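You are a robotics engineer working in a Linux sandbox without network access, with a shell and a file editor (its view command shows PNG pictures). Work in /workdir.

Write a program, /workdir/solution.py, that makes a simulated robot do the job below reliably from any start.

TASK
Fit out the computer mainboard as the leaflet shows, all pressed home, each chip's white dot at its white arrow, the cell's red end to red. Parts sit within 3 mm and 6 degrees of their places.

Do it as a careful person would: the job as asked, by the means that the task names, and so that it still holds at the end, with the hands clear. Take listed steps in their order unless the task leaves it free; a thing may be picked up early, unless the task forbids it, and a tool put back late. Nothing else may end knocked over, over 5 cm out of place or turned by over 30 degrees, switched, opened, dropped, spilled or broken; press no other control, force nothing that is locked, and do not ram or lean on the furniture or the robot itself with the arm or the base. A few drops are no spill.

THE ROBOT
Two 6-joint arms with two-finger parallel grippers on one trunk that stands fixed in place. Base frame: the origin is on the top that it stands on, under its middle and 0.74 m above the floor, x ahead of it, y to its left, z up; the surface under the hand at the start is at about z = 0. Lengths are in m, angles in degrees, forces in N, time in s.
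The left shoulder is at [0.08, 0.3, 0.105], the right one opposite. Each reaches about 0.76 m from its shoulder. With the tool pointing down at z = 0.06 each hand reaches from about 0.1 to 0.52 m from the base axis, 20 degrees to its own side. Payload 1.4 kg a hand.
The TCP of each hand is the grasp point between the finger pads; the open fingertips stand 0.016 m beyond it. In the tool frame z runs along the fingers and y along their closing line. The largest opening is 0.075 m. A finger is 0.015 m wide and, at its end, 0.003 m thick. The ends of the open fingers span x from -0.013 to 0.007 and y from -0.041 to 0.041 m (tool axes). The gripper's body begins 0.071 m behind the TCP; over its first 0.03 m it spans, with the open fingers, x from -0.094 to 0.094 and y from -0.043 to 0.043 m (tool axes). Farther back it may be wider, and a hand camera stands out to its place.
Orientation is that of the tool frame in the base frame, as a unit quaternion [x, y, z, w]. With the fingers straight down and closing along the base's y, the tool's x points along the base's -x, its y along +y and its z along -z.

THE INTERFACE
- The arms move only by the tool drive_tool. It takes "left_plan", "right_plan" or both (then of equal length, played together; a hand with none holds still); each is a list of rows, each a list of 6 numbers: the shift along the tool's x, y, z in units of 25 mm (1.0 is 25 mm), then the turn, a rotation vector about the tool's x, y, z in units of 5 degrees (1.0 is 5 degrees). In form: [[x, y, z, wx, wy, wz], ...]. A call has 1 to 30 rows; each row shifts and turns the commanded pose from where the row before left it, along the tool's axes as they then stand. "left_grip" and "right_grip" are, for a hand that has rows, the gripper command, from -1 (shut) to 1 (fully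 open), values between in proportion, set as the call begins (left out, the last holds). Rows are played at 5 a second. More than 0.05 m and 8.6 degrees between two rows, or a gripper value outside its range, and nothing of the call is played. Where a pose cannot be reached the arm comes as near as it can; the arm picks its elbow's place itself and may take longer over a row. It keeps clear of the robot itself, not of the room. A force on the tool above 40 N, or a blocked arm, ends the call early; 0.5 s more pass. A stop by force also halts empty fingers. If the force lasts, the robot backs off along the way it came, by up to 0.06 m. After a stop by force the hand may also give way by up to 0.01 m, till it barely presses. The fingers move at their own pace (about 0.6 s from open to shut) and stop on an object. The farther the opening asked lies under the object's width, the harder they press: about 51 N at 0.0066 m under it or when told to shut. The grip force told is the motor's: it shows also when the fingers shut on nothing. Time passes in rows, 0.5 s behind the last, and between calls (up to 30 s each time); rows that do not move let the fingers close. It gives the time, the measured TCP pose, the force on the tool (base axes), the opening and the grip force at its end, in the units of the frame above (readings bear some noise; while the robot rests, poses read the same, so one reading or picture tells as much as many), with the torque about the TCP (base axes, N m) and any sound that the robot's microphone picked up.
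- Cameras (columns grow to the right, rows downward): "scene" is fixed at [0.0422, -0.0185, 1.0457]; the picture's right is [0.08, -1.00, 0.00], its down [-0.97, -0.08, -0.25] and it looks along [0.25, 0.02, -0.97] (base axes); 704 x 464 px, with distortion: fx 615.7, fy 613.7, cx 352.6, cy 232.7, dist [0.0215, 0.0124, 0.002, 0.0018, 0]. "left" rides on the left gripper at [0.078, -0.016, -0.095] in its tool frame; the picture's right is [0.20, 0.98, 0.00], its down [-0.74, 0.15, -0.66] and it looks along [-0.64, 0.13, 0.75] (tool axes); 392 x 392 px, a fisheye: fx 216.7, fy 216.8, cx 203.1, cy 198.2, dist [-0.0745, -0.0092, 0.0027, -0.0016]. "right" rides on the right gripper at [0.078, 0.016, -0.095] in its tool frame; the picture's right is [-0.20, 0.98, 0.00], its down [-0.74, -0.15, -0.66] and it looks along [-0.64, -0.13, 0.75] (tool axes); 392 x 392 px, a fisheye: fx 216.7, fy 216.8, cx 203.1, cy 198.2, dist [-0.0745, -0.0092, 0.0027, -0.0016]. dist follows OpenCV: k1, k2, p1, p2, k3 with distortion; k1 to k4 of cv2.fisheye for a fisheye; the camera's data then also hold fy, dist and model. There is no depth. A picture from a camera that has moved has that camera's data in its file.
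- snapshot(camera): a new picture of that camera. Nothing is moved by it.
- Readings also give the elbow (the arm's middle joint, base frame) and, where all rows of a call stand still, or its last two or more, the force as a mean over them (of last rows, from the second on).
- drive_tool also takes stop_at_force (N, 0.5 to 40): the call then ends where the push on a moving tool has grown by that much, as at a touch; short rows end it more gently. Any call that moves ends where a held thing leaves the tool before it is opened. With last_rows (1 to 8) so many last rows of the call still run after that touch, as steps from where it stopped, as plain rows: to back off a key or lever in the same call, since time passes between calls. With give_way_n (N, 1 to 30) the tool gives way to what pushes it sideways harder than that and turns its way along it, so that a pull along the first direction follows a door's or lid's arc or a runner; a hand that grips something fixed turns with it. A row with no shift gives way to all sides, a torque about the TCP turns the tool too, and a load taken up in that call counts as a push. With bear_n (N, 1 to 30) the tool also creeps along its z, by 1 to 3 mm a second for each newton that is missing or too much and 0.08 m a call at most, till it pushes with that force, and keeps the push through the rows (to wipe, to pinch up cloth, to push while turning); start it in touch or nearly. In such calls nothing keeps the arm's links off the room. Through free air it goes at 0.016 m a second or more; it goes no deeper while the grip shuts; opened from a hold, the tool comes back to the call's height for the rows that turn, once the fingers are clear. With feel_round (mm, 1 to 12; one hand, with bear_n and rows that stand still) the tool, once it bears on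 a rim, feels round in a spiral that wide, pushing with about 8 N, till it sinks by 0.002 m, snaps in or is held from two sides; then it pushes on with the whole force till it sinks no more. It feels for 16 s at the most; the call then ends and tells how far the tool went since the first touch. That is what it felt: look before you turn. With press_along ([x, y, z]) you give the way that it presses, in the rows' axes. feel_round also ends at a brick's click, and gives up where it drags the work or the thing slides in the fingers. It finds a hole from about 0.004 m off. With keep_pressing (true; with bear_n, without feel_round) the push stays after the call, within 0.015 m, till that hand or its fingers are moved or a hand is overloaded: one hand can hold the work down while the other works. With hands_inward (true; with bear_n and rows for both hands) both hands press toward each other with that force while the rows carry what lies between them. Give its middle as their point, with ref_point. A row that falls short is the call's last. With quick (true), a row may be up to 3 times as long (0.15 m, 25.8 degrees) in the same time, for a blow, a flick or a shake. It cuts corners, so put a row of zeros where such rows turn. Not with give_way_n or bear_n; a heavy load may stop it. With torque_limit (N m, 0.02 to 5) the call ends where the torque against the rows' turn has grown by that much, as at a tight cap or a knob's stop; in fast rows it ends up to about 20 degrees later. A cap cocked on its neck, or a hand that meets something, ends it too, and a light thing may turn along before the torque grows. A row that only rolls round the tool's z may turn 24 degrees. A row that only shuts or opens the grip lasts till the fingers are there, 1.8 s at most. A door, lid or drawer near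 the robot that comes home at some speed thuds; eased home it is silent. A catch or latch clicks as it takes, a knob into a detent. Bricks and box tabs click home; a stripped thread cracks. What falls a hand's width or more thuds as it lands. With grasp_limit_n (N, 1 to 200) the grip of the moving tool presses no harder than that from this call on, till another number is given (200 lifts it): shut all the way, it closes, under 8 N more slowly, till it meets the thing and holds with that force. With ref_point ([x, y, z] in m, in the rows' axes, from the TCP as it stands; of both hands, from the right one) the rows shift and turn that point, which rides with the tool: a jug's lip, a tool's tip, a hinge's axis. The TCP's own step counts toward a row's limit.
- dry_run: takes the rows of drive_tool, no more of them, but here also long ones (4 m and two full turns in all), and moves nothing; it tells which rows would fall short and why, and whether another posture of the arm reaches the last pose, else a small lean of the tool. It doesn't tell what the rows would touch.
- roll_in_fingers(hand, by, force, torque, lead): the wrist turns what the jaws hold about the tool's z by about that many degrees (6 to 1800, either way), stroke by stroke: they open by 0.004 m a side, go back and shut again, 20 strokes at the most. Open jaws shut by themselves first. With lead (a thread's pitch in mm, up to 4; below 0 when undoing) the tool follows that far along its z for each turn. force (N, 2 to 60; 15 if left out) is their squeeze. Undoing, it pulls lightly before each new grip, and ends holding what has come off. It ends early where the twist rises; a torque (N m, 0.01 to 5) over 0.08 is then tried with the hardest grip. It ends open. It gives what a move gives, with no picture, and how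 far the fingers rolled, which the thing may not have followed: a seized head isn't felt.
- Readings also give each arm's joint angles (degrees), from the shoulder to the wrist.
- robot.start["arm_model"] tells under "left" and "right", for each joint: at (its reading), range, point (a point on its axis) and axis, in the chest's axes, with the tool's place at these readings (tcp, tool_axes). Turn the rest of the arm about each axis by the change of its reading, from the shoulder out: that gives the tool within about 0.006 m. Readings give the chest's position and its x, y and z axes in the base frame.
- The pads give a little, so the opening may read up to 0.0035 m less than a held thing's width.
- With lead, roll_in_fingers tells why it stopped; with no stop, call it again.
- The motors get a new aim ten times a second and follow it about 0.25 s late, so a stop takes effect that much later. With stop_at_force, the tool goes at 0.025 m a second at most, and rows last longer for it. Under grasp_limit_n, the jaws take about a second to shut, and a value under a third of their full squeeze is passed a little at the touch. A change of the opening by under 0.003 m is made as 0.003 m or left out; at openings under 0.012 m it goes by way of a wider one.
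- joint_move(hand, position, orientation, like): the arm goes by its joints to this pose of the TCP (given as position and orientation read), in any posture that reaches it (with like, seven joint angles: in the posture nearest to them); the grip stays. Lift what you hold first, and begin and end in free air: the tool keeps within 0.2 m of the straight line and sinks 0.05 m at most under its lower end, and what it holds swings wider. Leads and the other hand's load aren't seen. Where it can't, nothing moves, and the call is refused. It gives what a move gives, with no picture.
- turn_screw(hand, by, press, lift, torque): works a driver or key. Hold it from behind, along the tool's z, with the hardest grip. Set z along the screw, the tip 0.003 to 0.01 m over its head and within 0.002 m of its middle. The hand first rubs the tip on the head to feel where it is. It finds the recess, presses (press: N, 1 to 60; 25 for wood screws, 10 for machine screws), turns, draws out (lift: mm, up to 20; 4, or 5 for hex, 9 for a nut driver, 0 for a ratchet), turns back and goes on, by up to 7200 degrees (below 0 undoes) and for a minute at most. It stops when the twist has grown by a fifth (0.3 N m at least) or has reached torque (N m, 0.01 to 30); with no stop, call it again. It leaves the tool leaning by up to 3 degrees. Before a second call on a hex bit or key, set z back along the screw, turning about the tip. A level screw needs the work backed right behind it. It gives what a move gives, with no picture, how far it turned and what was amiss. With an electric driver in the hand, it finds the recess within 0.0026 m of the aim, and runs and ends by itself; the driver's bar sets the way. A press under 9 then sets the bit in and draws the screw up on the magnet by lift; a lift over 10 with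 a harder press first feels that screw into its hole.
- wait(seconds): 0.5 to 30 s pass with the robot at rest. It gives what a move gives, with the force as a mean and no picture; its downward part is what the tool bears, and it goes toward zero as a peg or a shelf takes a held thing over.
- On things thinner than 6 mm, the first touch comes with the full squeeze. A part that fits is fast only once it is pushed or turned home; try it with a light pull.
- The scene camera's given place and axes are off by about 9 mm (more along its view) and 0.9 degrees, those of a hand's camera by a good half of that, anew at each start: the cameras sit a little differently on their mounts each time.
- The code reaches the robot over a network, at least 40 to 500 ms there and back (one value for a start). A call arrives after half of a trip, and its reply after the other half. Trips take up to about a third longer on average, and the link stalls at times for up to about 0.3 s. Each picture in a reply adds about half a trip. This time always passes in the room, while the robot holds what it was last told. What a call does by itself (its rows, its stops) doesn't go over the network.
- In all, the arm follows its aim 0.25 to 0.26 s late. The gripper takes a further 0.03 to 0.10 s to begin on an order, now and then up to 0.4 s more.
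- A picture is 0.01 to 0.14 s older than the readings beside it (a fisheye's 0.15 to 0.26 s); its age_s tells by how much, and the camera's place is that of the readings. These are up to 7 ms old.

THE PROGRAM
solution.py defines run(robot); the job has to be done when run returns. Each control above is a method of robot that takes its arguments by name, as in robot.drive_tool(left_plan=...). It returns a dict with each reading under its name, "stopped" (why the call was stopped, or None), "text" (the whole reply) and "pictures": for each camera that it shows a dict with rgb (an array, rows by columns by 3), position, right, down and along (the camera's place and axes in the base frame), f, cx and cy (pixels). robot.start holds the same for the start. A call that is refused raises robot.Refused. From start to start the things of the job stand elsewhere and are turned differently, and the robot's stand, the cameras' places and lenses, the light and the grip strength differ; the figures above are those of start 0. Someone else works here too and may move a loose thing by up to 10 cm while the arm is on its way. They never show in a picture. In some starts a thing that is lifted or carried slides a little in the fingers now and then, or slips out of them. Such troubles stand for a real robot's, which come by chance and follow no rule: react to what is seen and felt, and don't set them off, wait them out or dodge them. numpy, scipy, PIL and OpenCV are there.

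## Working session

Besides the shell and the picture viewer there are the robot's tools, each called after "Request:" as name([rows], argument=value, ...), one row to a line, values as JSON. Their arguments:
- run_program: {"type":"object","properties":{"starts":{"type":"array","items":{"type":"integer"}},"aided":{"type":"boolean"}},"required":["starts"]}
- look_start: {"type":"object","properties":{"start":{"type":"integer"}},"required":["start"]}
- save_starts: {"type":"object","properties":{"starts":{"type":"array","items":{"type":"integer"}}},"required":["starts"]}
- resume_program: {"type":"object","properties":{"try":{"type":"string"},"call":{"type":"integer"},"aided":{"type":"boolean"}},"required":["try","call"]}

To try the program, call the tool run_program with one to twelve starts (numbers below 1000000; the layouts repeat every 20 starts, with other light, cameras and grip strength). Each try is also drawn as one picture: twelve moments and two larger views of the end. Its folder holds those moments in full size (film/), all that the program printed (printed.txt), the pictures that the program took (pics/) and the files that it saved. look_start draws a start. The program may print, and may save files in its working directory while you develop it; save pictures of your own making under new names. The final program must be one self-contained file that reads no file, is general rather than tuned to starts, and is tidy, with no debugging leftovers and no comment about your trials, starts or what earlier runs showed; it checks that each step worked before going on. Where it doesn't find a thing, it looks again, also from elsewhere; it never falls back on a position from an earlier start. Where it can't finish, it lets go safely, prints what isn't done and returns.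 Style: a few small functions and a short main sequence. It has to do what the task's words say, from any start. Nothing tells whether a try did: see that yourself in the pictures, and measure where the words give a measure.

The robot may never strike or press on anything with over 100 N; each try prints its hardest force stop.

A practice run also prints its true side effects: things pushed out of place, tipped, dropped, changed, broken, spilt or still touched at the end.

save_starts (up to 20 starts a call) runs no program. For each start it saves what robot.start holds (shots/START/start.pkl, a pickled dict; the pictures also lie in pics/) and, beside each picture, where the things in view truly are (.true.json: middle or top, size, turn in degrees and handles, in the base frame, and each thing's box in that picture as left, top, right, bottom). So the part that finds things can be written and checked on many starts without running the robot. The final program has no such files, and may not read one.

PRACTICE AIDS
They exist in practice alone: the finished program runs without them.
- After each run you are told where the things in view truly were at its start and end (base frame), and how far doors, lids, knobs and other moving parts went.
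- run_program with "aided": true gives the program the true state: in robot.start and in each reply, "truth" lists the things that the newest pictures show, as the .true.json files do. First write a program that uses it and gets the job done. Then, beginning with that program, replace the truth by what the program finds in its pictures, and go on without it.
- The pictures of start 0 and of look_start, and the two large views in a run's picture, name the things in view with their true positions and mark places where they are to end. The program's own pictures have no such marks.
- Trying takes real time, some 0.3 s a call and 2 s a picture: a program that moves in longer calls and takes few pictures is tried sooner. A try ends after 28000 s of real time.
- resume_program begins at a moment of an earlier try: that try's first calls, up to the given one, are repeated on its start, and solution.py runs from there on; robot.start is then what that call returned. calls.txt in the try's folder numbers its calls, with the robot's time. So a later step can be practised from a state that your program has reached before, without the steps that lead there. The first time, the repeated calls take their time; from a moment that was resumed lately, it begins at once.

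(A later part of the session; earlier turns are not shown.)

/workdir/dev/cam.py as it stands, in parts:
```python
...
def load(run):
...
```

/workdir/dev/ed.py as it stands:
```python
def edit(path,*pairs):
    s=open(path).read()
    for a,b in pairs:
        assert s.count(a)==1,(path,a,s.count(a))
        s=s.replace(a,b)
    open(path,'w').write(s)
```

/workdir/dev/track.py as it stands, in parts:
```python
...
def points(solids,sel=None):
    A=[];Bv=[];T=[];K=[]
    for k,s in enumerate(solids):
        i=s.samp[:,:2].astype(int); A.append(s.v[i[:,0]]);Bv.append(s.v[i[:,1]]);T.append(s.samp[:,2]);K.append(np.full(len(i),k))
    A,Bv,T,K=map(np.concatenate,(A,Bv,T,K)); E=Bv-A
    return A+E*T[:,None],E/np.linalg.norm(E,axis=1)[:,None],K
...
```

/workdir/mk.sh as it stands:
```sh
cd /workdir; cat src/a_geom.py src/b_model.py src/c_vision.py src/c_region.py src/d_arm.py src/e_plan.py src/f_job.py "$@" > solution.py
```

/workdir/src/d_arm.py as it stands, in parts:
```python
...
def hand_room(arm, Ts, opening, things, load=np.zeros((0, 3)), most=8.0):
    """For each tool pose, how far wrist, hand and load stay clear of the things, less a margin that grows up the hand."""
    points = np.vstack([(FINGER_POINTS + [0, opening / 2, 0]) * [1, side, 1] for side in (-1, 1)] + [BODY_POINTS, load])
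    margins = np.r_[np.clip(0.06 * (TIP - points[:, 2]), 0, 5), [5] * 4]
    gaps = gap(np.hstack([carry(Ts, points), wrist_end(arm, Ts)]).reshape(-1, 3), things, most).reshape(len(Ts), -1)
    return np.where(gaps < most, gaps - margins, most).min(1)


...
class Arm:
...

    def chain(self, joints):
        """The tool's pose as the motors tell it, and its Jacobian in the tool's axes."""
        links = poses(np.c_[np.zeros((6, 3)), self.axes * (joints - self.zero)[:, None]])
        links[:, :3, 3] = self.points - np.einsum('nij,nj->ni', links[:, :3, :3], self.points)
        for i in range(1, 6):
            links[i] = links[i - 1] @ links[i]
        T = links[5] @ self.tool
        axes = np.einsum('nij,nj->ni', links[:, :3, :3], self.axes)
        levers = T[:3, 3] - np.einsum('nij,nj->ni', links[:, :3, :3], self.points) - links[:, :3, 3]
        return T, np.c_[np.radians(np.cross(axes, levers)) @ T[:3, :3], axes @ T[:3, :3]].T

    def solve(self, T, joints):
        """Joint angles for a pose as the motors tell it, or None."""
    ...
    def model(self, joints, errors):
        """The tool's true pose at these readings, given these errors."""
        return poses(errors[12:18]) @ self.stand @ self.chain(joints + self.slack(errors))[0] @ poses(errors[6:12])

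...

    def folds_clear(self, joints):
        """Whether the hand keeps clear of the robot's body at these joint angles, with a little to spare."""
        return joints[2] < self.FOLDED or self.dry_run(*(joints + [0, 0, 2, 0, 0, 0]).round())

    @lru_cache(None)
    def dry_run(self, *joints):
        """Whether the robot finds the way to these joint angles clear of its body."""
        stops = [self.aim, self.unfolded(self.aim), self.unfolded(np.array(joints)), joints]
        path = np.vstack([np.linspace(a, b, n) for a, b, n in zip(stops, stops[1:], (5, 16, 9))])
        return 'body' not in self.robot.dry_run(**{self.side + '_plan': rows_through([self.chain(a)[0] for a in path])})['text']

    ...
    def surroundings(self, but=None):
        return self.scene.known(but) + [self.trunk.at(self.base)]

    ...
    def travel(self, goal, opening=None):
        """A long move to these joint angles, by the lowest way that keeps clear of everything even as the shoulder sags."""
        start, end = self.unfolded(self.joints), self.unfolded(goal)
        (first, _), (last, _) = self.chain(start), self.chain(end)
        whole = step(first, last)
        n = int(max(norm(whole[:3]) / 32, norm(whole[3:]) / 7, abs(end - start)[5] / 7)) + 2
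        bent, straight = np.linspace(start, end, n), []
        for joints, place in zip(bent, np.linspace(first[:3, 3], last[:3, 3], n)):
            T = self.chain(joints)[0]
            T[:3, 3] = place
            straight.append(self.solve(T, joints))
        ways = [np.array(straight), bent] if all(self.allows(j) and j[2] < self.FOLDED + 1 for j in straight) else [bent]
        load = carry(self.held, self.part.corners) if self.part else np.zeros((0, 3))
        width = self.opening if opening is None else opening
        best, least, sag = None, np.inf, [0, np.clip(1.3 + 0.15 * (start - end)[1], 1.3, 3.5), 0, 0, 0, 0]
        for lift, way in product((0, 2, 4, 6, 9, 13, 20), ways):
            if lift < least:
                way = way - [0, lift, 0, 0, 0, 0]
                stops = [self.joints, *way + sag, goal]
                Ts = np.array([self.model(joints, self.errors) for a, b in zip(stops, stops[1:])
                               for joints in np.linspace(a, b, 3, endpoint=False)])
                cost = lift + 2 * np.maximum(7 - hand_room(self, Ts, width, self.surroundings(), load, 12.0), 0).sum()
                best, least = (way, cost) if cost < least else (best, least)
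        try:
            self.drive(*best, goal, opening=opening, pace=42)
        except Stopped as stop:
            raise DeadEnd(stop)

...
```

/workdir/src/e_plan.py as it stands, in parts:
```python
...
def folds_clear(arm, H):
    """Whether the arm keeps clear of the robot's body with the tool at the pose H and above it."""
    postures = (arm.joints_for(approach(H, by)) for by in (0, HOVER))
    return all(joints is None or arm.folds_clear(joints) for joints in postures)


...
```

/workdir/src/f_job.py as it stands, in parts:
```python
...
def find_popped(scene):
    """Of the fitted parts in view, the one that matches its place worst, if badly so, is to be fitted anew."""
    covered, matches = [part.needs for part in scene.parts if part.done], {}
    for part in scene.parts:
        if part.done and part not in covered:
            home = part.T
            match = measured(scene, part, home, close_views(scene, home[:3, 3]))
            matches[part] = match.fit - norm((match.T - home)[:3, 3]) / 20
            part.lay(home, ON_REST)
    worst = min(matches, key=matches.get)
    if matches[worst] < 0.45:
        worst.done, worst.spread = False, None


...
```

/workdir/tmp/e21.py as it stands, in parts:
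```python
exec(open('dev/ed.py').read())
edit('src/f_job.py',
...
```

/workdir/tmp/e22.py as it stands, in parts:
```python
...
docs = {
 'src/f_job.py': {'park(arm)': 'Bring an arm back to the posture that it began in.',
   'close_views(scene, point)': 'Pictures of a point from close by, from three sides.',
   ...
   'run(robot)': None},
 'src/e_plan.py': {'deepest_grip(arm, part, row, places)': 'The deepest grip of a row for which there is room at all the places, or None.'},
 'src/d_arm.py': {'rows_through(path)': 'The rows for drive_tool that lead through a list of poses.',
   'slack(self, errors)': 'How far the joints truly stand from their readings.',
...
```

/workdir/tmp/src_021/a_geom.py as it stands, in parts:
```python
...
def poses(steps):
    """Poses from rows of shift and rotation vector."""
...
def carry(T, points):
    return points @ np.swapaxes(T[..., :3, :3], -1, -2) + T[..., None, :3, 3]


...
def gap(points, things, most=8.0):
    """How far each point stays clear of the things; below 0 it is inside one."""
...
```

View /workdir/runs/023_start137/film.png

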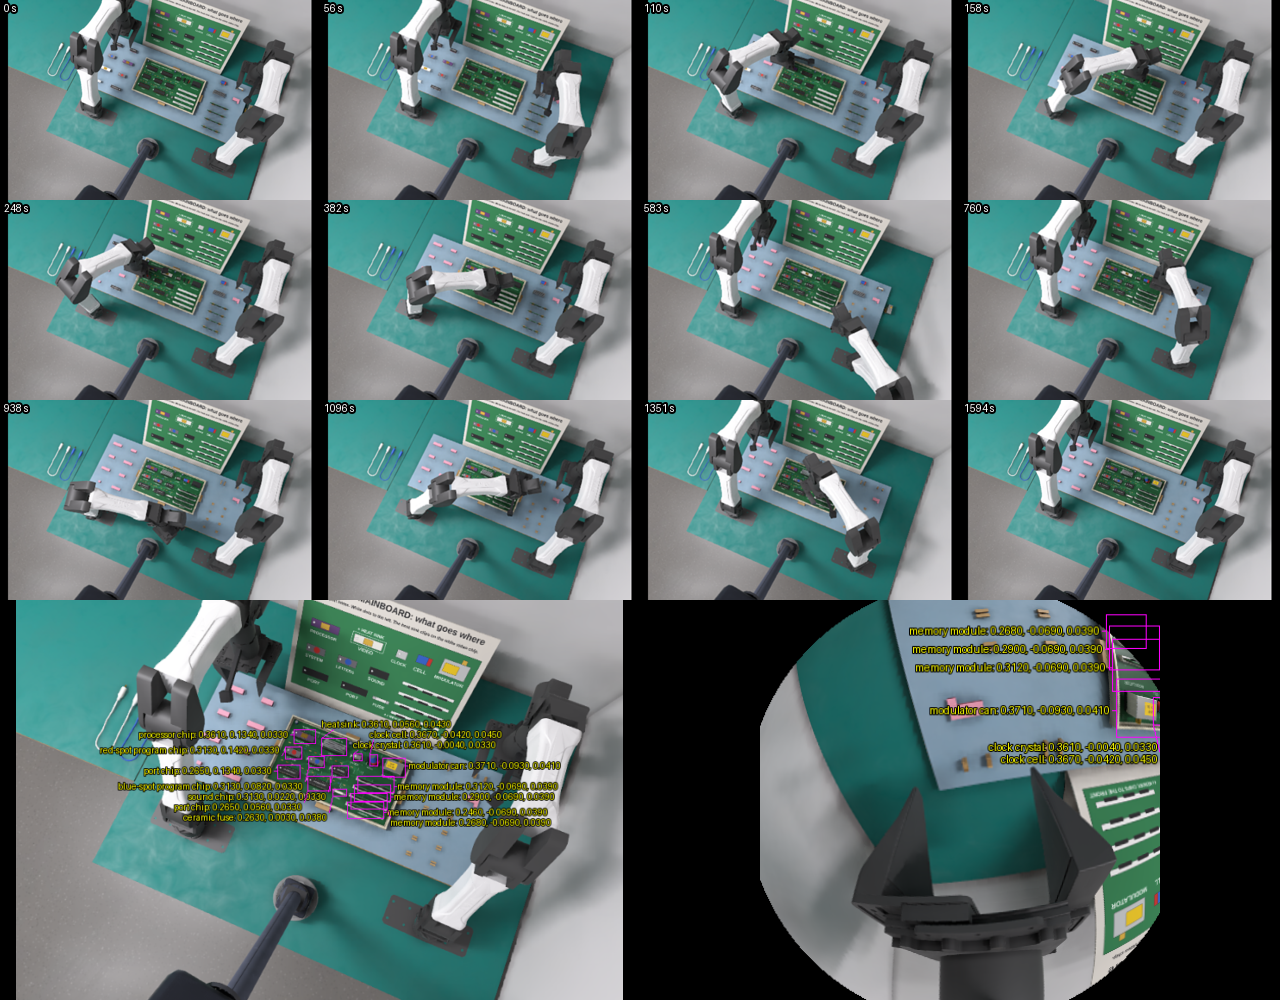

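```bash
cd /workdir && python - <<'EOF'
import pickle, numpy as np, glob
OFF = {1: 50, 2: -100, 5: -100, 10: 50, 12: 50, 13: -100}
out = []
for d in sorted(glob.glob('runs/01[6-9]_*') + glob.glob('runs/02[023]_*')):
    LOG, V = pickle.load(open(d + '/log.pkl', 'rb')); st = int(d.split('start')[1]); wall = 26 + OFF.get(st % 20, 0) - 521
    g = [(r['right_elbow'][1] * 1000 - wall, i + 1) for i, (n, kw, r) in enumerate(LOG) if n == 'drive_tool']
    out.append((min(g), d.split('/')[1], st % 20))
for (g, i), d, l in sorted(out)[:22]: print('%s L%d %.0f@%d' % (d, l, g, i), end='; ')
EOF
cat > tmp/e23.py <<'EOF'
exec(open('dev/ed.py').read())
edit('src/d_arm.py',
 ('''    def chain(self, joints):
        """The tool's pose as the motors tell it, and its Jacobian in the tool's axes."""
        links = poses(''', '''    def links(self, joints):
        """The motion of each link from where the arm's model has it."""
        links = poses('''),
 ('''            links[i] = links[i - 1] @ links[i]
        T = links[5]''', '''            links[i] = links[i - 1] @ links[i]
        return links

    def chain(self, joints):
        """The tool's pose as the motors tell it, and its Jacobian in the tool's axes."""
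        links = self.links(joints)
        T = links[5]'''),
 ('''    def folds_clear(self, joints):
        """Whether the hand keeps clear of the robot's body at these joint angles, with a little to spare."""
        return joints[2] < self.FOLDED or self.dry_run(*(joints + [0, 0, 2, 0, 0, 0]).round())
''', '''    def elbow_room(self, postures):
        """For each posture, how far the elbow stays clear of the wall and the like."""
        elbows = np.vstack([carry(self.base @ self.links(joints)[1], self.points[2:3]) for joints in postures])
        return gap(elbows, self.scene.fixed, 100.0) - 65

    def keeps_clear(self, joints):
        """Whether at these joint angles the elbow keeps off the wall and the hand off the robot's body, with room to spare."""
        if self.elbow_room([joints])[0] < 15:
            return False
        return joints[2] < self.FOLDED or self.dry_run(*(joints + [0, 0, 2, 0, 0, 0]).round())
'''),
 ('''                Ts = np.array([self.model(joints, self.errors) for a, b in zip(stops, stops[1:])
                               for joints in np.linspace(a, b, 3, endpoint=False)])
                cost = lift + 2 * np.maximum(7 - hand_room(self, Ts, width, self.surroundings(), load, 12.0), 0).sum()
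''', '''                postures = np.vstack([np.linspace(a, b, 3, endpoint=False) for a, b in zip(stops, stops[1:])])
                Ts = np.array([self.model(joints, self.errors) for joints in postures])
                room = np.r_[hand_room(self, Ts, width, self.surroundings(), load, 12.0), self.elbow_room(postures)]
                cost = lift + 2 * np.maximum(7 - room, 0).sum()
'''))
edit('src/e_plan.py', ('''    """Whether the arm keeps clear of the robot's body with the tool at the pose H and above it."""''',
  '''    """Whether the arm keeps clear of the wall and the robot's body with the tool at the pose H and above it."""'''))
edit('src/f_job.py', ("norm((match.T - home)[:3, 3]) / 20", "norm((match.T - home)[:3, 3]) / 6"))
EOF
python tmp/e23.py && sed -i 's/folds_clear/keeps_clear/g' src/*.py && grep -n "keeps_clear" src/*.py | cut -c1-150; grep -ln folds_clear dev/*.py
```

```text
023_start137 L17 39@574; 022_start217 L17 82@549; 019_start121 L1 84@487; 020_start141 L1 88@311; 023_start121 L1 88@451; 017_start81 L1 100@485; 016_start77 L17 101@572; 016_start41 L1 103@314; 020_start157 L17 109@354; 018_start92 L12 110@393; 019_start137 L17 111@425; 019_start132 L12 113@326; 022_start212 L12 113@334; 023_start228 L8 114@590; 016_start72 L12 122@363; 018_start110 L10 123@405; 020_start150 L10 123@618; 019_start130 L10 126@396; 017_start97 L17 130@403; 017_start90 L10 131@743; 017_start98 L18 141@687; 022_start216 L16 142@576; src/d_arm.py:148:    def keeps_clear(self, joints):
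src/e_plan.py:113:def keeps_clear(arm, H):
src/e_plan.py:116:    return all(joints is None or arm.keeps_clear(joints) for joints in postures)
src/e_plan.py:128:    return grip if grip and all(keeps_clear(arm, T @ grip.T) for T in places) else None
src/f_job.py:26:        if joints is not None and hand_room(arm, T[None], 75, arm.surroundings(), most=16.0)[0] > 9 and arm.keeps_clear(joints):
```

```bash
cd /workdir && sh mk.sh && python -c "import solution" && wc -l solution.py && ls && ls dev && diff -r src tmp/src_021 | head -300
```

```text
1620 solution.py
dev
mk.sh
pics
runs
shots
solution.py
src
start0
tmp
trace.txt
aims.py
ba.py
base0.py
cam.py
colstat.py
ed.py
ex1.py
ex2.py
ex3.py
ex4.py
ex5.py
fake.py
fitall.py
fitall2.py
fitboard.py
fitfinger.py
fitloose.py
fitmat.py
fitmat2.py
fitmat3.py
fo.py
inhand.py
joints.py
kin.py
kinfit.py
kinfit2.py
knock.py
lib.py
loose.py
mont.py
mosaic.py
presses.py
probe2.py
pstat.py
rec.py
replay.py
ring.py
run.py
sheet2.py
tdot.py
tkit.py
tloose.py
tparts.py
tplan.py
tplan2.py
tplan3.py
tr.sh
track.py
tru.py
wrap.py
diff -r src/d_arm.py tmp/src_021/d_arm.py
71,72c71,72
<     def links(self, joints):
<         """The motion of each link from where the arm's model has it."""
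---
>     def chain(self, joints):
>         """The tool's pose as the motors tell it, and its Jacobian in the tool's axes."""
77,81d76
<         return links
< 
<     def chain(self, joints):
<         """The tool's pose as the motors tell it, and its Jacobian in the tool's axes."""
<         links = self.links(joints)
143,151c138,139
<     def elbow_room(self, postures):
<         """For each posture, how far the elbow stays clear of the wall and the like."""
<         elbows = np.vstack([carry(self.base @ self.links(joints)[1], self.points[2:3]) for joints in postures])
<         return gap(elbows, self.scene.fixed, 100.0) - 65
< 
<     def keeps_clear(self, joints):
<         """Whether at these joint angles the elbow keeps off the wall and the hand off the robot's body, with room to spare."""
<         if self.elbow_room([joints])[0] < 15:
<             return False
---
>     def folds_clear(self, joints):
>         """Whether the hand keeps clear of the robot's body at these joint angles, with a little to spare."""
251,254c239,241
<                 postures = np.vstack([np.linspace(a, b, 3, endpoint=False) for a, b in zip(stops, stops[1:])])
<                 Ts = np.array([self.model(joints, self.errors) for joints in postures])
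<                 room = np.r_[hand_room(self, Ts, width, self.surroundings(), load, 12.0), self.elbow_room(postures)]
<                 cost = lift + 2 * np.maximum(7 - room, 0).sum()
---
>                 Ts = np.array([self.model(joints, self.errors) for a, b in zip(stops, stops[1:])
>                                for joints in np.linspace(a, b, 3, endpoint=False)])
>                 cost = lift + 2 * np.maximum(7 - hand_room(self, Ts, width, self.surroundings(), load, 12.0), 0).sum()
diff -r src/e_plan.py tmp/src_021/e_plan.py
113,114c113,114
< def keeps_clear(arm, H):
<     """Whether the arm keeps clear of the wall and the robot's body with the tool at the pose H and above it."""
---
> def folds_clear(arm, H):
>     """Whether the arm keeps clear of the robot's body with the tool at the pose H and above it."""
116c116
<     return all(joints is None or arm.keeps_clear(joints) for joints in postures)
---
>     return all(joints is None or arm.folds_clear(joints) for joints in postures)
128c128
<     return grip if grip and all(keeps_clear(arm, T @ grip.T) for T in places) else None
---
>     return grip if grip and all(folds_clear(arm, T @ grip.T) for T in places) else None
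diff -r src/f_job.py tmp/src_021/f_job.py
26c26
<         if joints is not None and hand_room(arm, T[None], 75, arm.surroundings(), most=16.0)[0] > 9 and arm.keeps_clear(joints):
---
>         if joints is not None and hand_room(arm, T[None], 75, arm.surroundings(), most=16.0)[0] > 9 and arm.folds_clear(joints):
397c397
<             matches[part] = match.fit - norm((match.T - home)[:3, 3]) / 6
---
>             matches[part] = match.fit - norm((match.T - home)[:3, 3]) / 20
```

```bash
cd /workdir && cat dev/tplan.py | head -60; timeout 550 python dev/tplan.py 1 10 12 17 2>&1 | cut -c1-160 | tail -80
```

```text
exec(open('/workdir/dev/lib.py').read()); _load('e_plan')
class R: pass
def loose_pose(scene,part,st):
    n={'can':'modulator can','sink':'heat sink'}[part.kind]
    t=[t for t in truth(st) if t['name']==n][0]; c=np.array(t['centre'])*1000-kit_of(st)
    ground=skyline(scene.known(part)); best=None; sup=np.vstack([part.looks.points,part.corners])
    for a in range(0,360,10):
        T=pose(c[0],c[1],0,rz=t['yaw']+90)@poses([0,0,0,t['tilt']*np.cos(np.radians(a)),t['tilt']*np.sin(np.radians(a)),0])@pose(*-part.middle)
        if t['tilt']>80 and a%180!=90: continue
        P=carry(T,sup); T[2,3]+=(ground(P)-P[:,2]).max(); z=carry(T,part.middle[None])[0,2]
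        if best is None or abs(z-c[2])<best[0]: best=(abs(z-c[2]),T)
    return best[1]
scene=Scene()
for st in map(int,sys.argv[1:]):
    r=R(); r.start=pickle.load(open('/workdir/shots/%d/start.pkl'%st,'rb')); arms=[Arm(r,s,scene) for s in('left','right')]
    scene.arms=arms; r.dry_run=lambda **k:{'text':''}
    for a in arms: a.stand=pose(*-kit_of(st))
    for p in scene.parts: p.T=None
    RE=[-210,-198,-218,-186,-221,-254,-210,-200,-210,-233,-209,-210,-245,-210,-210,-210,-203,-210,-220,-166]; RX=[-7,-2,0,4,4,6,-6,1,-7,3,-6,-6,-3,-6,-7,-7,-6,-7,0,-1]
    scene.fixed[-1]=Thing(stand_shape(8),pose(RX[st],RE[st]+210))
    for k,rests in RESTS.items():
        for p,T in zip([p for p in scene.parts if p.kind==k],rests): p.lay(T@HALF_TURN if p.name=='left port chip' else T)
    for p in scene.parts[-2:]: p.lay(loose_pose(scene,p,st))
    out=[]
    for p in scene.parts:
        s=p.name[:4]+p.name[-1]+':'
        for k in range(5):
            t=time.time()
            way=plan(arms,p)
            if way is None: s+='FAIL(%.0fs)'%(time.time()-t); break
            arm,g,T=way
            H=T@g.T; yaw=np.degrees(np.arctan2(-H[0,1],H[1,1])); home=any(T is h for h in p.homes)
            s+='%s%.0f/%.0f y%.0f w%.0f tip%.1f'%(arm.side[0],slant(p.T@g.T),slant(H),yaw,g.width,(g.T@[0,0,TIP,1])[2])+('' if home else ' ->(%.0f %.0f t%.0f) '%(T[0,3],T[1,3],np.degrees(np.arccos(np.clip(T[2,2],-1,1)))))+('[%.0fs]'%(time.time()-t) if time.time()-t>2 else '')
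            if not home:
                F=min(FACES,key=lambda F:-F[2,:3]@T[2,:3]); v=np.cross(F[2,:3],T[2,:3]); T=T@about(pose(*p.middle),np.r_[0,0,0,np.degrees(v)])
            p.lay(T)
            if home: break
        out.append(s)
    print(st,' | '.join(out))
1 procr:l0/0 y90 w16 tip-3.9 | videp:l0/0 y-90 w16 tip-3.9 | clocl:l0/0 y-90 w12 tip-3.9 | systp:l0/0 y90 w16 tip-3.9 | lettp:l0/0 y-90 w16 tip-3.9 | sounp:l0/0
10 procr:l0/0 y90 w16 tip-3.9 | videp:l0/0 y90 w16 tip-3.9 | clocl:l0/0 y-90 w12 tip-3.9 | systp:l0/0 y90 w16 tip-3.9 | lettp:l0/0 y90 w16 tip-3.9 | sounp:l0/0 
12 procr:l0/0 y90 w16 tip-3.9 | videp:l0/0 y90 w16 tip-3.9 | clocl:l0/0 y-90 w12 tip-3.9 | systp:l0/0 y90 w16 tip-3.9 | lettp:l0/0 y90 w16 tip-3.9 | sounp:l0/0 
17 procr:l0/0 y90 w16 tip-3.9 | videp:l0/0 y-90 w16 tip-3.9 | clocl:l0/0 y-90 w12 tip-3.9 | systp:l0/0 y90 w16 tip-3.9 | lettp:l0/0 y-90 w16 tip-3.9 | sounp:l0/
```

```bash
cd /workdir && (timeout 550 python dev/tplan.py 1 10 12 17 13 2 > tmp/tplan.txt 2>&1; grep -c FAIL tmp/tplan.txt; tr '|' '\n' < tmp/tplan.txt | grep -E "FAIL|\[|->" | cut -c1-200)
```

```text
0
 heatk:r13/16 y-78 w19 tip-7.6 ->(36 -219 t0) [3s]r28/28 y90 w19 tip-9.6
 modur:r26/40 y-18 w43 tip-10.8 ->(-9 -328 t24) r1/0 y-0 w43 tip-12.5 
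```

```bash
cd /workdir && sh mk.sh dev/wrap.py && python -c "import solution" && cat dev/wrap.py | head -70
```

```text
# ======== development logging
import pickle, time, traceback
np.set_printoptions(precision=2, suppress=True, linewidth=200)
LOG, VIEWS, EVENTS, STATE = [], [], [], dict(tag='', truth={}, t=0)
CAP = 1500
_F = open('trace.txt', 'w')
def say(*a):
    print('[%d %.0fs]' % (len(LOG), STATE['t']), *a, file=_F, flush=True)
class Rec:
    def __init__(s, robot): s.robot = robot; s.start = robot.start; s.Refused = robot.Refused
    def __getattr__(s, name):
        def call(**kw):
            if len(LOG) - STATE.get('dry', 0) > CAP: raise RuntimeError('call cap')
            r = getattr(s.robot, name)(**kw); LOG.append((name, kw, {k: v for k, v in r.items() if k != 'pictures'})); STATE['t'] = r.get('time', STATE['t'])
            x = extra_text(r); STATE['dry'] = STATE.get('dry', 0) + (name == 'dry_run')
            if x and name == 'drive_tool': say('   TEXT', x[:200])
            return r
        return call
def extra_text(r):
    return ' | '.join(l for l in r['text'].split('\n') if l and not l.startswith(('time', 'left_', 'right_', 'chest', 'left joints', 'right joints', 'stops so far')))
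def hook(owner, name):
    def deco(f):
        g = globals() if owner is None else None
        old = g[name] if g else getattr(owner, name)
        new = lambda *a, **k: f(old, *a, **k)
        if g: g[name] = new
        else: setattr(owner, name, new)
    return deco
def brief(T): return '(%.1f %.1f %.1f yaw %.0f tilt %.0f)' % (*T[:3, 3], np.degrees(np.arctan2(-T[0, 1], T[1, 1])), np.degrees(np.arccos(min(1, abs(T[2, 2])))) if T[2, 2] < -0.5 and 0 else np.degrees(np.arccos(np.clip(T[2, 2], -1, 1))))
def world_miss(A, B): return (step(A, B).reshape(2, 3) @ A[:3, :3].T).ravel()
@hook(Arm, 'look')
def _(old, arm, view=None):
    T, st, t = arm.T, arm.stand, time.process_time(); v = old(arm, view)
    say('  look %d %s' % (len(VIEWS), arm.side[0]), arm.T[:3, 3].round(), 'corr', world_miss(T, arm.T).round(1), 'fit %.2f' % v.fit, 'RESTAND' + brief(arm.stand @ inv(st)) if arm.stand is not st else '', 'cpu %.1f' % (time.process_time() - t))
    VIEWS.append(dict(T=v.T, tool=arm.T, open=arm.opening, fit=v.fit, count=0, tag=STATE['tag'], f=v.focal, c=v.centre, bend=v.bend, tint=v.tint, side=arm.side, call=len(LOG), stand=arm.stand,
                      parts={p.name: p.T for p in arm.scene.parts}, load=(arm.part.name, arm.held) if arm.part else None, joints=arm.joints))
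    return v
@hook(Arm, 'settle')
def _(old, arm, T, within, tries):
    n = len(LOG); r = old(arm, T, within, tries); say('  settle n=%d' % (len(LOG) - n), world_miss(T, arm.T)); return r
@hook(Arm, 'fit_fingers')
def _(old, arm, *a):
    m = arm.mount; r = old(arm, *a); say('fingers', r, (arm.mount @ inv(m))[:3, 3], STATE['al'][-1]); return r
@hook(Arm, 'drive')
def _(old, arm, *a, **k):
    try: return old(arm, *a, **k)
    finally:
        if STATE.get('press') is not None:
            r = LOG[-1][2]; say('   press', world_miss(STATE['press'], arm.T @ arm.held), 'F', np.array(r.get(arm.side + '_mean force', r[arm.side + '_ft_force'])).round(1), 'o %.1f' % arm.opening)
@hook(None, 'press')
def _(old, arm, part, home):
    STATE['press'] = min(part.homes, key=lambda h: abs(h - home).sum())
    try: return old(arm, part, home)
    finally: STATE['press'] = None
@hook(None, 'set_on')
def _(old, arm, home, *a):
    n = len(LOG); r = old(arm, home, *a); say('  set_on', r, 'n=%d' % (len(LOG) - n), world_miss(home, arm.T @ arm.held)); return r
@hook(None, 'measured')
def _(old, scene, part, T, views):
    r = old(scene, part, T, views); say('  measured q %.2f' % r.quality, STATE['al'][-1], brief(r.T @ pose(*part.middle))); return r
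@hook(None, 'press_on_top')
def _(old, *a):
    say('TROUBLE top press'); print(STATE['tag'], 'top press', len(LOG)); old(*a)
@hook(None, 'look_at_load')
def _(old, arm, *a):
    h = arm.held; STATE['al'] = []; old(arm, *a); say('  in hand', step(pose(), pose(z=4 - TIP) @ arm.held @ inv(h) @ pose(z=TIP - 4)), STATE['al'][-3:], 'o %.1f' % arm.opening)
@hook(None, 'align')
def _(old, *a, **k):
```

Request:
run_program(starts=[257,241,252,250,277,253,245,242], aided=true)

```text
start 257: the program ran to its end; ended at 1218 s after 765 calls; force stops 0; side effects: none; picture: runs/024_start257/film.png
truly, at the start (base frame, m): processor chip middle [0.343, 0.258, 0.024], turned -90.0 degrees; video chip middle [0.273, 0.346, 0.024], turned -90.0 degrees; clock crystal middle [0.203, 0.346, 0.024], turned -90.0 degrees; red-spot program chip middle [0.273, 0.258, 0.024], turned -90.0 degrees; blue-spot program chip middle [0.343, 0.346, 0.024], turned -90.0 degrees; sound chip middle [0.413, 0.258, 0.024], turned -90.0 degrees; port chip middle [0.413, 0.346, 0.024], turned -90.0 degrees; port chip middle [0.203, 0.258, 0.024], turned 90.0 degrees; clock cell middle [0.427, -0.209, 0.027], turned -90.0 degrees; ceramic fuse middle [0.432, -0.294, 0.026], turned -90.0 degrees; modulator can middle [0.352, -0.363, 0.018], turned 2.0 degrees; memory module middle [0.193, -0.229, 0.024], turned -90.0 degrees; memory module middle [0.232, -0.229, 0.024], turned -90.0 degrees; memory module middle [0.271, -0.229, 0.024], turned -90.0 degrees; memory module middle [0.31, -0.229, 0.024], turned -90.0 degrees; heat sink middle [0.368, -0.209, 0.023], turned -90.0 degrees
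truly, at the end (base frame, m): processor chip middle [0.361, 0.134, 0.033], turned -90.0 degrees; video chip middle [0.361, 0.056, 0.033], turned -90.0 degrees; clock crystal middle [0.361, -0.004, 0.033], turned -89.0 degrees; red-spot program chip middle [0.313, 0.142, 0.033], turned -90.0 degrees; blue-spot program chip middle [0.313, 0.082, 0.033], turned -90.0 degrees; sound chip middle [0.313, 0.022, 0.033], turned -90.0 degrees; port chip middle [0.265, 0.134, 0.033], turned -90.0 degrees; port chip middle [0.265, 0.056, 0.033], turned -90.0 degrees; clock cell middle [0.365, -0.042, 0.038], turned -90.0 degrees; ceramic fuse middle [0.263, 0.003, 0.038], turned -91.0 degrees; modulator can middle [0.371, -0.093, 0.041], turned -89.0 degrees; memory module middle [0.312, -0.069, 0.039], turned -90.0 degrees; memory module middle [0.246, -0.069, 0.039], turned -90.0 degrees; memory module middle [0.29, -0.069, 0.039], turned -90.0 degrees; memory module middle [0.268, -0.069, 0.039], turned -90.0 degrees; heat sink middle [0.361, 0.056, 0.043], turned -90.0 degrees
clock crystal top press 149
cell top press 576
All parts are fitted.
calls 765 looks 105 time 1217 cpu 91 dry 84

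start 241: the program ran to its end; ended at 738 s after 564 calls; force stops 0; side effects: none; picture: runs/024_start241/film.png
truly, at the start (base frame, m): processor chip middle [0.343, 0.308, 0.024], turned -90.0 degrees; video chip middle [0.273, 0.396, 0.024], turned -90.0 degrees; clock crystal middle [0.203, 0.396, 0.024], turned -90.0 degrees; red-spot program chip middle [0.273, 0.308, 0.024], turned -90.0 degrees; blue-spot program chip middle [0.343, 0.396, 0.024], turned -90.0 degrees; sound chip middle [0.413, 0.308, 0.024], turned -90.0 degrees; port chip middle [0.413, 0.396, 0.024], turned -90.0 degrees; port chip middle [0.203, 0.308, 0.024], turned 90.0 degrees; clock cell middle [0.427, -0.159, 0.027], turned -90.0 degrees; ceramic fuse middle [0.432, -0.244, 0.026], turned -90.0 degrees; modulator can middle [0.343, -0.265, 0.027], turned -15.0 degrees; memory module middle [0.193, -0.179, 0.024], turned -90.0 degrees; memory module middle [0.232, -0.179, 0.024], turned -90.0 degrees; memory module middle [0.271, -0.179, 0.024], turned -90.0 degrees; memory module middle [0.31, -0.179, 0.024], turned -90.0 degrees; heat sink middle [0.479, -0.191, 0.016], turned 160.0 degrees
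truly, at the end (base frame, m): processor chip middle [0.361, 0.184, 0.033], turned -90.0 degrees; video chip middle [0.361, 0.106, 0.033], turned -90.0 degrees; clock crystal middle [0.361, 0.046, 0.033], turned -90.0 degrees; red-spot program chip middle [0.313, 0.192, 0.033], turned -90.0 degrees; blue-spot program chip middle [0.313, 0.132, 0.033], turned -90.0 degrees; sound chip middle [0.313, 0.072, 0.033], turned -90.0 degrees; port chip middle [0.265, 0.184, 0.033], turned -90.0 degrees; port chip middle [0.265, 0.106, 0.033], turned -90.0 degrees; clock cell middle [0.365, 0.008, 0.038], turned -90.0 degrees; ceramic fuse middle [0.263, 0.053, 0.038], turned -91.0 degrees; modulator can middle [0.371, -0.043, 0.041], turned -90.0 degrees; memory module middle [0.29, -0.019, 0.039], turned -90.0 degrees; memory module middle [0.312, -0.019, 0.039], turned -90.0 degrees; memory module middle [0.268, -0.019, 0.039], turned -90.0 degrees; memory module middle [0.246, -0.019, 0.039], turned -90.0 degrees; heat sink middle [0.361, 0.106, 0.043], turned -90.0 degrees
All parts are fitted.
calls 564 looks 83 time 738 cpu 66 dry 75

start 252: the program ran to its end; ended at 827 s after 611 calls; force stops 0; side effects: none; picture: runs/024_start252/film.png
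truly, at the start (base frame, m): processor chip middle [0.393, 0.308, 0.024], turned -90.0 degrees; video chip middle [0.323, 0.396, 0.024], turned -90.0 degrees; clock crystal middle [0.253, 0.396, 0.024], turned -90.0 degrees; red-spot program chip middle [0.323, 0.308, 0.024], turned -90.0 degrees; blue-spot program chip middle [0.393, 0.396, 0.024], turned -90.0 degrees; sound chip middle [0.463, 0.308, 0.024], turned -90.0 degrees; port chip middle [0.463, 0.396, 0.024], turned -90.0 degrees; port chip middle [0.253, 0.308, 0.024], turned 90.0 degrees; clock cell middle [0.477, -0.159, 0.027], turned -90.0 degrees; ceramic fuse middle [0.482, -0.244, 0.026], turned -90.0 degrees; modulator can middle [0.188, -0.053, 0.009], turned -166.0 degrees; memory module middle [0.243, -0.179, 0.024], turned -90.0 degrees; memory module middle [0.282, -0.179, 0.024], turned -90.0 degrees; memory module middle [0.321, -0.179, 0.024], turned -90.0 degrees; memory module middle [0.36, -0.179, 0.024], turned -90.0 degrees; heat sink middle [0.358, -0.303, 0.017], turned 47.0 degrees
truly, at the end (base frame, m): processor chip middle [0.411, 0.184, 0.033], turned -90.0 degrees; clock crystal middle [0.411, 0.046, 0.033], turned -90.0 degrees; red-spot program chip middle [0.363, 0.192, 0.033], turned -90.0 degrees; blue-spot program chip middle [0.363, 0.132, 0.033], turned -90.0 degrees; sound chip middle [0.363, 0.072, 0.033], turned -90.0 degrees; port chip middle [0.315, 0.184, 0.033], turned -90.0 degrees; port chip middle [0.315, 0.106, 0.033], turned -90.0 degrees; clock cell middle [0.415, 0.008, 0.039], turned -90.0 degrees; ceramic fuse middle [0.313, 0.053, 0.038], turned -90.0 degrees; modulator can middle [0.421, -0.043, 0.041], turned -90.0 degrees; memory module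 middle [0.362, -0.019, 0.039], turned -90.0 degrees; memory module middle [0.34, -0.019, 0.039], turned -90.0 degrees; memory module middle [0.318, -0.019, 0.039], turned -90.0 degrees; memory module middle [0.296, -0.019, 0.039], turned -90.0 degrees; heat sink middle [0.411, 0.106, 0.043], turned 90.0 degrees; computer mainboard middle [0.363, 0.076, 0.027], turned -90.0 degrees
All parts are fitted.
calls 611 looks 83 time 827 cpu 71 dry 59

start 250: the program ran to its end; ended at 862 s after 583 calls; force stops 0; side effects: none; picture: runs/024_start250/film.png
truly, at the start (base frame, m): processor chip middle [0.393, 0.308, 0.024], turned -90.0 degrees; video chip middle [0.323, 0.396, 0.024], turned -90.0 degrees; clock crystal middle [0.253, 0.396, 0.024], turned -90.0 degrees; red-spot program chip middle [0.323, 0.308, 0.024], turned -90.0 degrees; blue-spot program chip middle [0.393, 0.396, 0.024], turned -90.0 degrees; sound chip middle [0.463, 0.308, 0.024], turned -90.0 degrees; port chip middle [0.463, 0.396, 0.024], turned -90.0 degrees; port chip middle [0.253, 0.308, 0.024], turned 90.0 degrees; clock cell middle [0.477, -0.159, 0.027], turned -90.0 degrees; ceramic fuse middle [0.482, -0.244, 0.026], turned -90.0 degrees; modulator can middle [0.393, -0.272, 0.024], turned 90.0 degrees; memory module middle [0.243, -0.179, 0.024], turned -90.0 degrees; memory module middle [0.282, -0.179, 0.024], turned -90.0 degrees; memory module middle [0.321, -0.179, 0.024], turned -90.0 degrees; memory module middle [0.36, -0.179, 0.024], turned -90.0 degrees; heat sink middle [0.194, -0.148, 0.009], turned 99.0 degrees
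truly, at the end (base frame, m): processor chip middle [0.411, 0.184, 0.033], turned -89.0 degrees; video chip middle [0.411, 0.106, 0.033], turned -90.0 degrees; clock crystal middle [0.411, 0.046, 0.033], turned -90.0 degrees; red-spot program chip middle [0.363, 0.192, 0.033], turned -89.0 degrees; blue-spot program chip middle [0.363, 0.132, 0.033], turned -90.0 degrees; sound chip middle [0.363, 0.072, 0.033], turned -90.0 degrees; port chip middle [0.315, 0.184, 0.033], turned -90.0 degrees; port chip middle [0.315, 0.106, 0.033], turned -90.0 degrees; clock cell middle [0.415, 0.008, 0.038], turned -90.0 degrees; ceramic fuse middle [0.313, 0.053, 0.038], turned -90.0 degrees; modulator can middle [0.421, -0.043, 0.041], turned -90.0 degrees; memory module middle [0.362, -0.019, 0.039], turned -90.0 degrees; memory module middle [0.34, -0.019, 0.039], turned -90.0 degrees; memory module middle [0.296, -0.019, 0.039], turned -90.0 degrees; memory module middle [0.318, -0.019, 0.039], turned -90.0 degrees; heat sink middle [0.411, 0.106, 0.043], turned 90.0 degrees
All parts are fitted.
calls 583 looks 83 time 862 cpu 72 dry 51

start 277: the program ran to its end; ended at 997 s after 684 calls; force stops 0; side effects: none; picture: runs/024_start277/film.png
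truly, at the start (base frame, m): processor chip middle [0.343, 0.258, 0.024], turned -90.0 degrees; video chip middle [0.273, 0.346, 0.024], turned -90.0 degrees; clock crystal middle [0.203, 0.346, 0.024], turned -90.0 degrees; red-spot program chip middle [0.273, 0.258, 0.024], turned -90.0 degrees; blue-spot program chip middle [0.343, 0.346, 0.024], turned -90.0 degrees; sound chip middle [0.413, 0.258, 0.024], turned -90.0 degrees; port chip middle [0.413, 0.346, 0.024], turned -90.0 degrees; port chip middle [0.203, 0.258, 0.024], turned 90.0 degrees; clock cell middle [0.427, -0.209, 0.027], turned -90.0 degrees; ceramic fuse middle [0.432, -0.294, 0.026], turned -90.0 degrees; modulator can middle [0.352, -0.363, 0.018], turned 2.0 degrees; memory module middle [0.193, -0.229, 0.024], turned -90.0 degrees; memory module middle [0.232, -0.229, 0.024], turned -90.0 degrees; memory module middle [0.271, -0.229, 0.024], turned -90.0 degrees; memory module middle [0.31, -0.229, 0.024], turned -90.0 degrees; heat sink middle [0.368, -0.209, 0.023], turned -90.0 degrees
truly, at the end (base frame, m): processor chip middle [0.361, 0.134, 0.033], turned -90.0 degrees; video chip middle [0.361, 0.056, 0.033], turned -90.0 degrees; clock crystal middle [0.361, -0.004, 0.033], turned -91.0 degrees; red-spot program chip middle [0.313, 0.142, 0.033], turned -90.0 degrees; blue-spot program chip middle [0.313, 0.082, 0.033], turned -90.0 degrees; sound chip middle [0.313, 0.022, 0.033], turned -90.0 degrees; port chip middle [0.265, 0.134, 0.033], turned -90.0 degrees; port chip middle [0.265, 0.056, 0.033], turned -90.0 degrees; clock cell middle [0.365, -0.042, 0.038], turned -90.0 degrees; ceramic fuse middle [0.263, 0.003, 0.038], turned -90.0 degrees; modulator can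 middle [0.371, -0.093, 0.041], turned -90.0 degrees; memory module middle [0.268, -0.069, 0.039], turned -90.0 degrees; memory module middle [0.312, -0.069, 0.039], turned -90.0 degrees; memory module middle [0.246, -0.069, 0.039], turned -90.0 degrees; memory module middle [0.29, -0.069, 0.039], turned -90.0 degrees; heat sink middle [0.361, 0.056, 0.043], turned -90.0 degrees
All parts are fitted.
calls 684 looks 100 time 997 cpu 86 dry 91

start 253: the program ran to its end; ended at 1020 s after 631 calls; force stops 0; side effects: none; picture: runs/024_start253/film.png
truly, at the start (base frame, m): processor chip middle [0.343, 0.158, 0.024], turned -90.0 degrees; video chip middle [0.273, 0.246, 0.024], turned -90.0 degrees; clock crystal middle [0.203, 0.246, 0.024], turned -90.0 degrees; red-spot program chip middle [0.273, 0.158, 0.024], turned -90.0 degrees; blue-spot program chip middle [0.343, 0.246, 0.024], turned -90.0 degrees; sound chip middle [0.413, 0.158, 0.024], turned -90.0 degrees; port chip middle [0.413, 0.246, 0.024], turned -90.0 degrees; port chip middle [0.203, 0.158, 0.024], turned 90.0 degrees; clock cell middle [0.427, -0.309, 0.027], turned -90.0 degrees; ceramic fuse middle [0.432, -0.394, 0.026], turned -90.0 degrees; modulator can middle [0.299, -0.455, 0.017], turned -51.0 degrees; memory module middle [0.193, -0.329, 0.024], turned -90.0 degrees; memory module middle [0.232, -0.329, 0.024], turned -90.0 degrees; memory module middle [0.271, -0.329, 0.024], turned -90.0 degrees; memory module middle [0.31, -0.329, 0.024], turned -90.0 degrees; heat sink middle [0.355, -0.356, 0.023], turned 151.0 degrees
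truly, at the end (base frame, m): processor chip middle [0.361, 0.034, 0.033], turned -90.0 degrees; video chip middle [0.361, -0.044, 0.033], turned -90.0 degrees; clock crystal middle [0.361, -0.104, 0.033], turned -90.0 degrees; red-spot program chip middle [0.313, 0.042, 0.033], turned -90.0 degrees; blue-spot program chip middle [0.313, -0.018, 0.033], turned -90.0 degrees; sound chip middle [0.313, -0.078, 0.033], turned -90.0 degrees; port chip middle [0.265, 0.034, 0.033], turned -90.0 degrees; port chip middle [0.265, -0.044, 0.033], turned -90.0 degrees; clock cell middle [0.365, -0.142, 0.038], turned -90.0 degrees; ceramic fuse middle [0.263, -0.097, 0.038], turned -90.0 degrees; modulator can middle [0.371, -0.193, 0.041], turned -90.0 degrees; memory module middle [0.246, -0.169, 0.039], turned -90.0 degrees; memory module middle [0.29, -0.169, 0.039], turned -90.0 degrees; memory module middle [0.312, -0.168, 0.039], turned -90.0 degrees; memory module middle [0.268, -0.168, 0.039], turned -90.0 degrees; heat sink middle [0.361, -0.044, 0.043], turned -91.0 degrees
clock crystal top press 151
All parts are fitted.
calls 631 looks 94 time 1020 cpu 79 dry 67

start 245: the program ran to its end; ended at 1110 s after 686 calls; force stops 0; side effects: none; picture: runs/024_start245/film.png
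truly, at the start (base frame, m): processor chip middle [0.393, 0.158, 0.024], turned -90.0 degrees; video chip middle [0.323, 0.246, 0.024], turned -90.0 degrees; clock crystal middle [0.253, 0.246, 0.024], turned -90.0 degrees; red-spot program chip middle [0.323, 0.158, 0.024], turned -90.0 degrees; blue-spot program chip middle [0.393, 0.246, 0.024], turned -90.0 degrees; sound chip middle [0.463, 0.158, 0.024], turned -90.0 degrees; port chip middle [0.463, 0.246, 0.024], turned -90.0 degrees; port chip middle [0.253, 0.158, 0.024], turned 90.0 degrees; clock cell middle [0.477, -0.309, 0.027], turned -90.0 degrees; modulator can middle [0.358, -0.438, 0.023], turned 118.0 degrees; memory module middle [0.243, -0.329, 0.024], turned -90.0 degrees; memory module middle [0.282, -0.329, 0.024], turned -90.0 degrees; memory module middle [0.321, -0.329, 0.024], turned -90.0 degrees; memory module middle [0.36, -0.329, 0.024], turned -90.0 degrees; heat sink middle [0.187, -0.409, 0.01], turned -74.0 degrees; monitor plug middle [0.351, 0.403, 0.006], turned -90.0 degrees
truly, at the end (base frame, m): processor chip middle [0.411, 0.034, 0.033], turned -90.0 degrees; video chip middle [0.411, -0.044, 0.033], turned -90.0 degrees; clock crystal middle [0.411, -0.104, 0.033], turned -90.0 degrees; red-spot program chip middle [0.363, 0.042, 0.033], turned -90.0 degrees; blue-spot program chip middle [0.363, -0.018, 0.033], turned -90.0 degrees; sound chip middle [0.363, -0.078, 0.033], turned -91.0 degrees; port chip middle [0.315, 0.034, 0.033], turned -90.0 degrees; port chip middle [0.315, -0.044, 0.033], turned -90.0 degrees; clock cell middle [0.415, -0.142, 0.038], turned -90.0 degrees; ceramic fuse middle [0.313, -0.097, 0.038], turned -90.0 degrees; modulator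 can middle [0.421, -0.193, 0.041], turned -90.0 degrees; memory module middle [0.362, -0.169, 0.039], turned -90.0 degrees; memory module middle [0.34, -0.168, 0.039], turned -90.0 degrees; memory module middle [0.318, -0.169, 0.039], turned -90.0 degrees; memory module middle [0.296, -0.169, 0.039], turned -90.0 degrees; heat sink middle [0.411, -0.044, 0.043], turned -90.0 degrees
clock crystal top press 149
sound chip top press 269
right port chip top press 314
cell top press 565
All parts are fitted.
calls 686 looks 97 time 1109 cpu 82 dry 58

start 242: the program ran to its end; ended at 955 s after 672 calls; force stops 0; side effects: none; picture: runs/024_start242/film.png
truly, at the start (base frame, m): processor chip middle [0.393, 0.158, 0.024], turned -90.0 degrees; video chip middle [0.323, 0.246, 0.024], turned -90.0 degrees; clock crystal middle [0.253, 0.246, 0.024], turned -90.0 degrees; red-spot program chip middle [0.323, 0.158, 0.024], turned -90.0 degrees; blue-spot program chip middle [0.393, 0.246, 0.024], turned -90.0 degrees; sound chip middle [0.463, 0.158, 0.024], turned -90.0 degrees; port chip middle [0.463, 0.246, 0.024], turned -90.0 degrees; port chip middle [0.253, 0.158, 0.024], turned 90.0 degrees; clock cell middle [0.477, -0.309, 0.027], turned -90.0 degrees; modulator can middle [0.291, -0.436, 0.023], turned -39.0 degrees; memory module middle [0.243, -0.329, 0.024], turned -90.0 degrees; memory module middle [0.282, -0.329, 0.024], turned -90.0 degrees; memory module middle [0.321, -0.329, 0.024], turned -90.0 degrees; memory module middle [0.36, -0.329, 0.024], turned -90.0 degrees; heat sink middle [0.395, -0.457, 0.016], turned -93.0 degrees; monitor plug middle [0.351, 0.403, 0.006], turned -90.0 degrees
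truly, at the end (base frame, m): processor chip middle [0.411, 0.034, 0.033], turned -90.0 degrees; video chip middle [0.411, -0.044, 0.033], turned -90.0 degrees; clock crystal middle [0.411, -0.104, 0.033], turned -91.0 degrees; red-spot program chip middle [0.363, 0.042, 0.033], turned -90.0 degrees; blue-spot program chip middle [0.363, -0.018, 0.033], turned -90.0 degrees; sound chip middle [0.363, -0.078, 0.033], turned -90.0 degrees; port chip middle [0.315, 0.034, 0.033], turned -90.0 degrees; port chip middle [0.315, -0.044, 0.033], turned -90.0 degrees; clock cell middle [0.415, -0.142, 0.039], turned -90.0 degrees; ceramic fuse middle [0.313, -0.097, 0.038], turned -90.0 degrees; modulator can middle [0.421, -0.193, 0.041], turned -90.0 degrees; memory module middle [0.296, -0.168, 0.039], turned -90.0 degrees; memory module middle [0.362, -0.168, 0.039], turned -90.0 degrees; memory module middle [0.318, -0.168, 0.039], turned -90.0 degrees; memory module middle [0.34, -0.169, 0.039], turned -90.0 degrees; heat sink middle [0.411, -0.044, 0.043], turned -90.0 degrees
clock crystal top press 149
left port chip top press 413
All parts are fitted.
calls 672 looks 89 time 955 cpu 69 dry 43
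```

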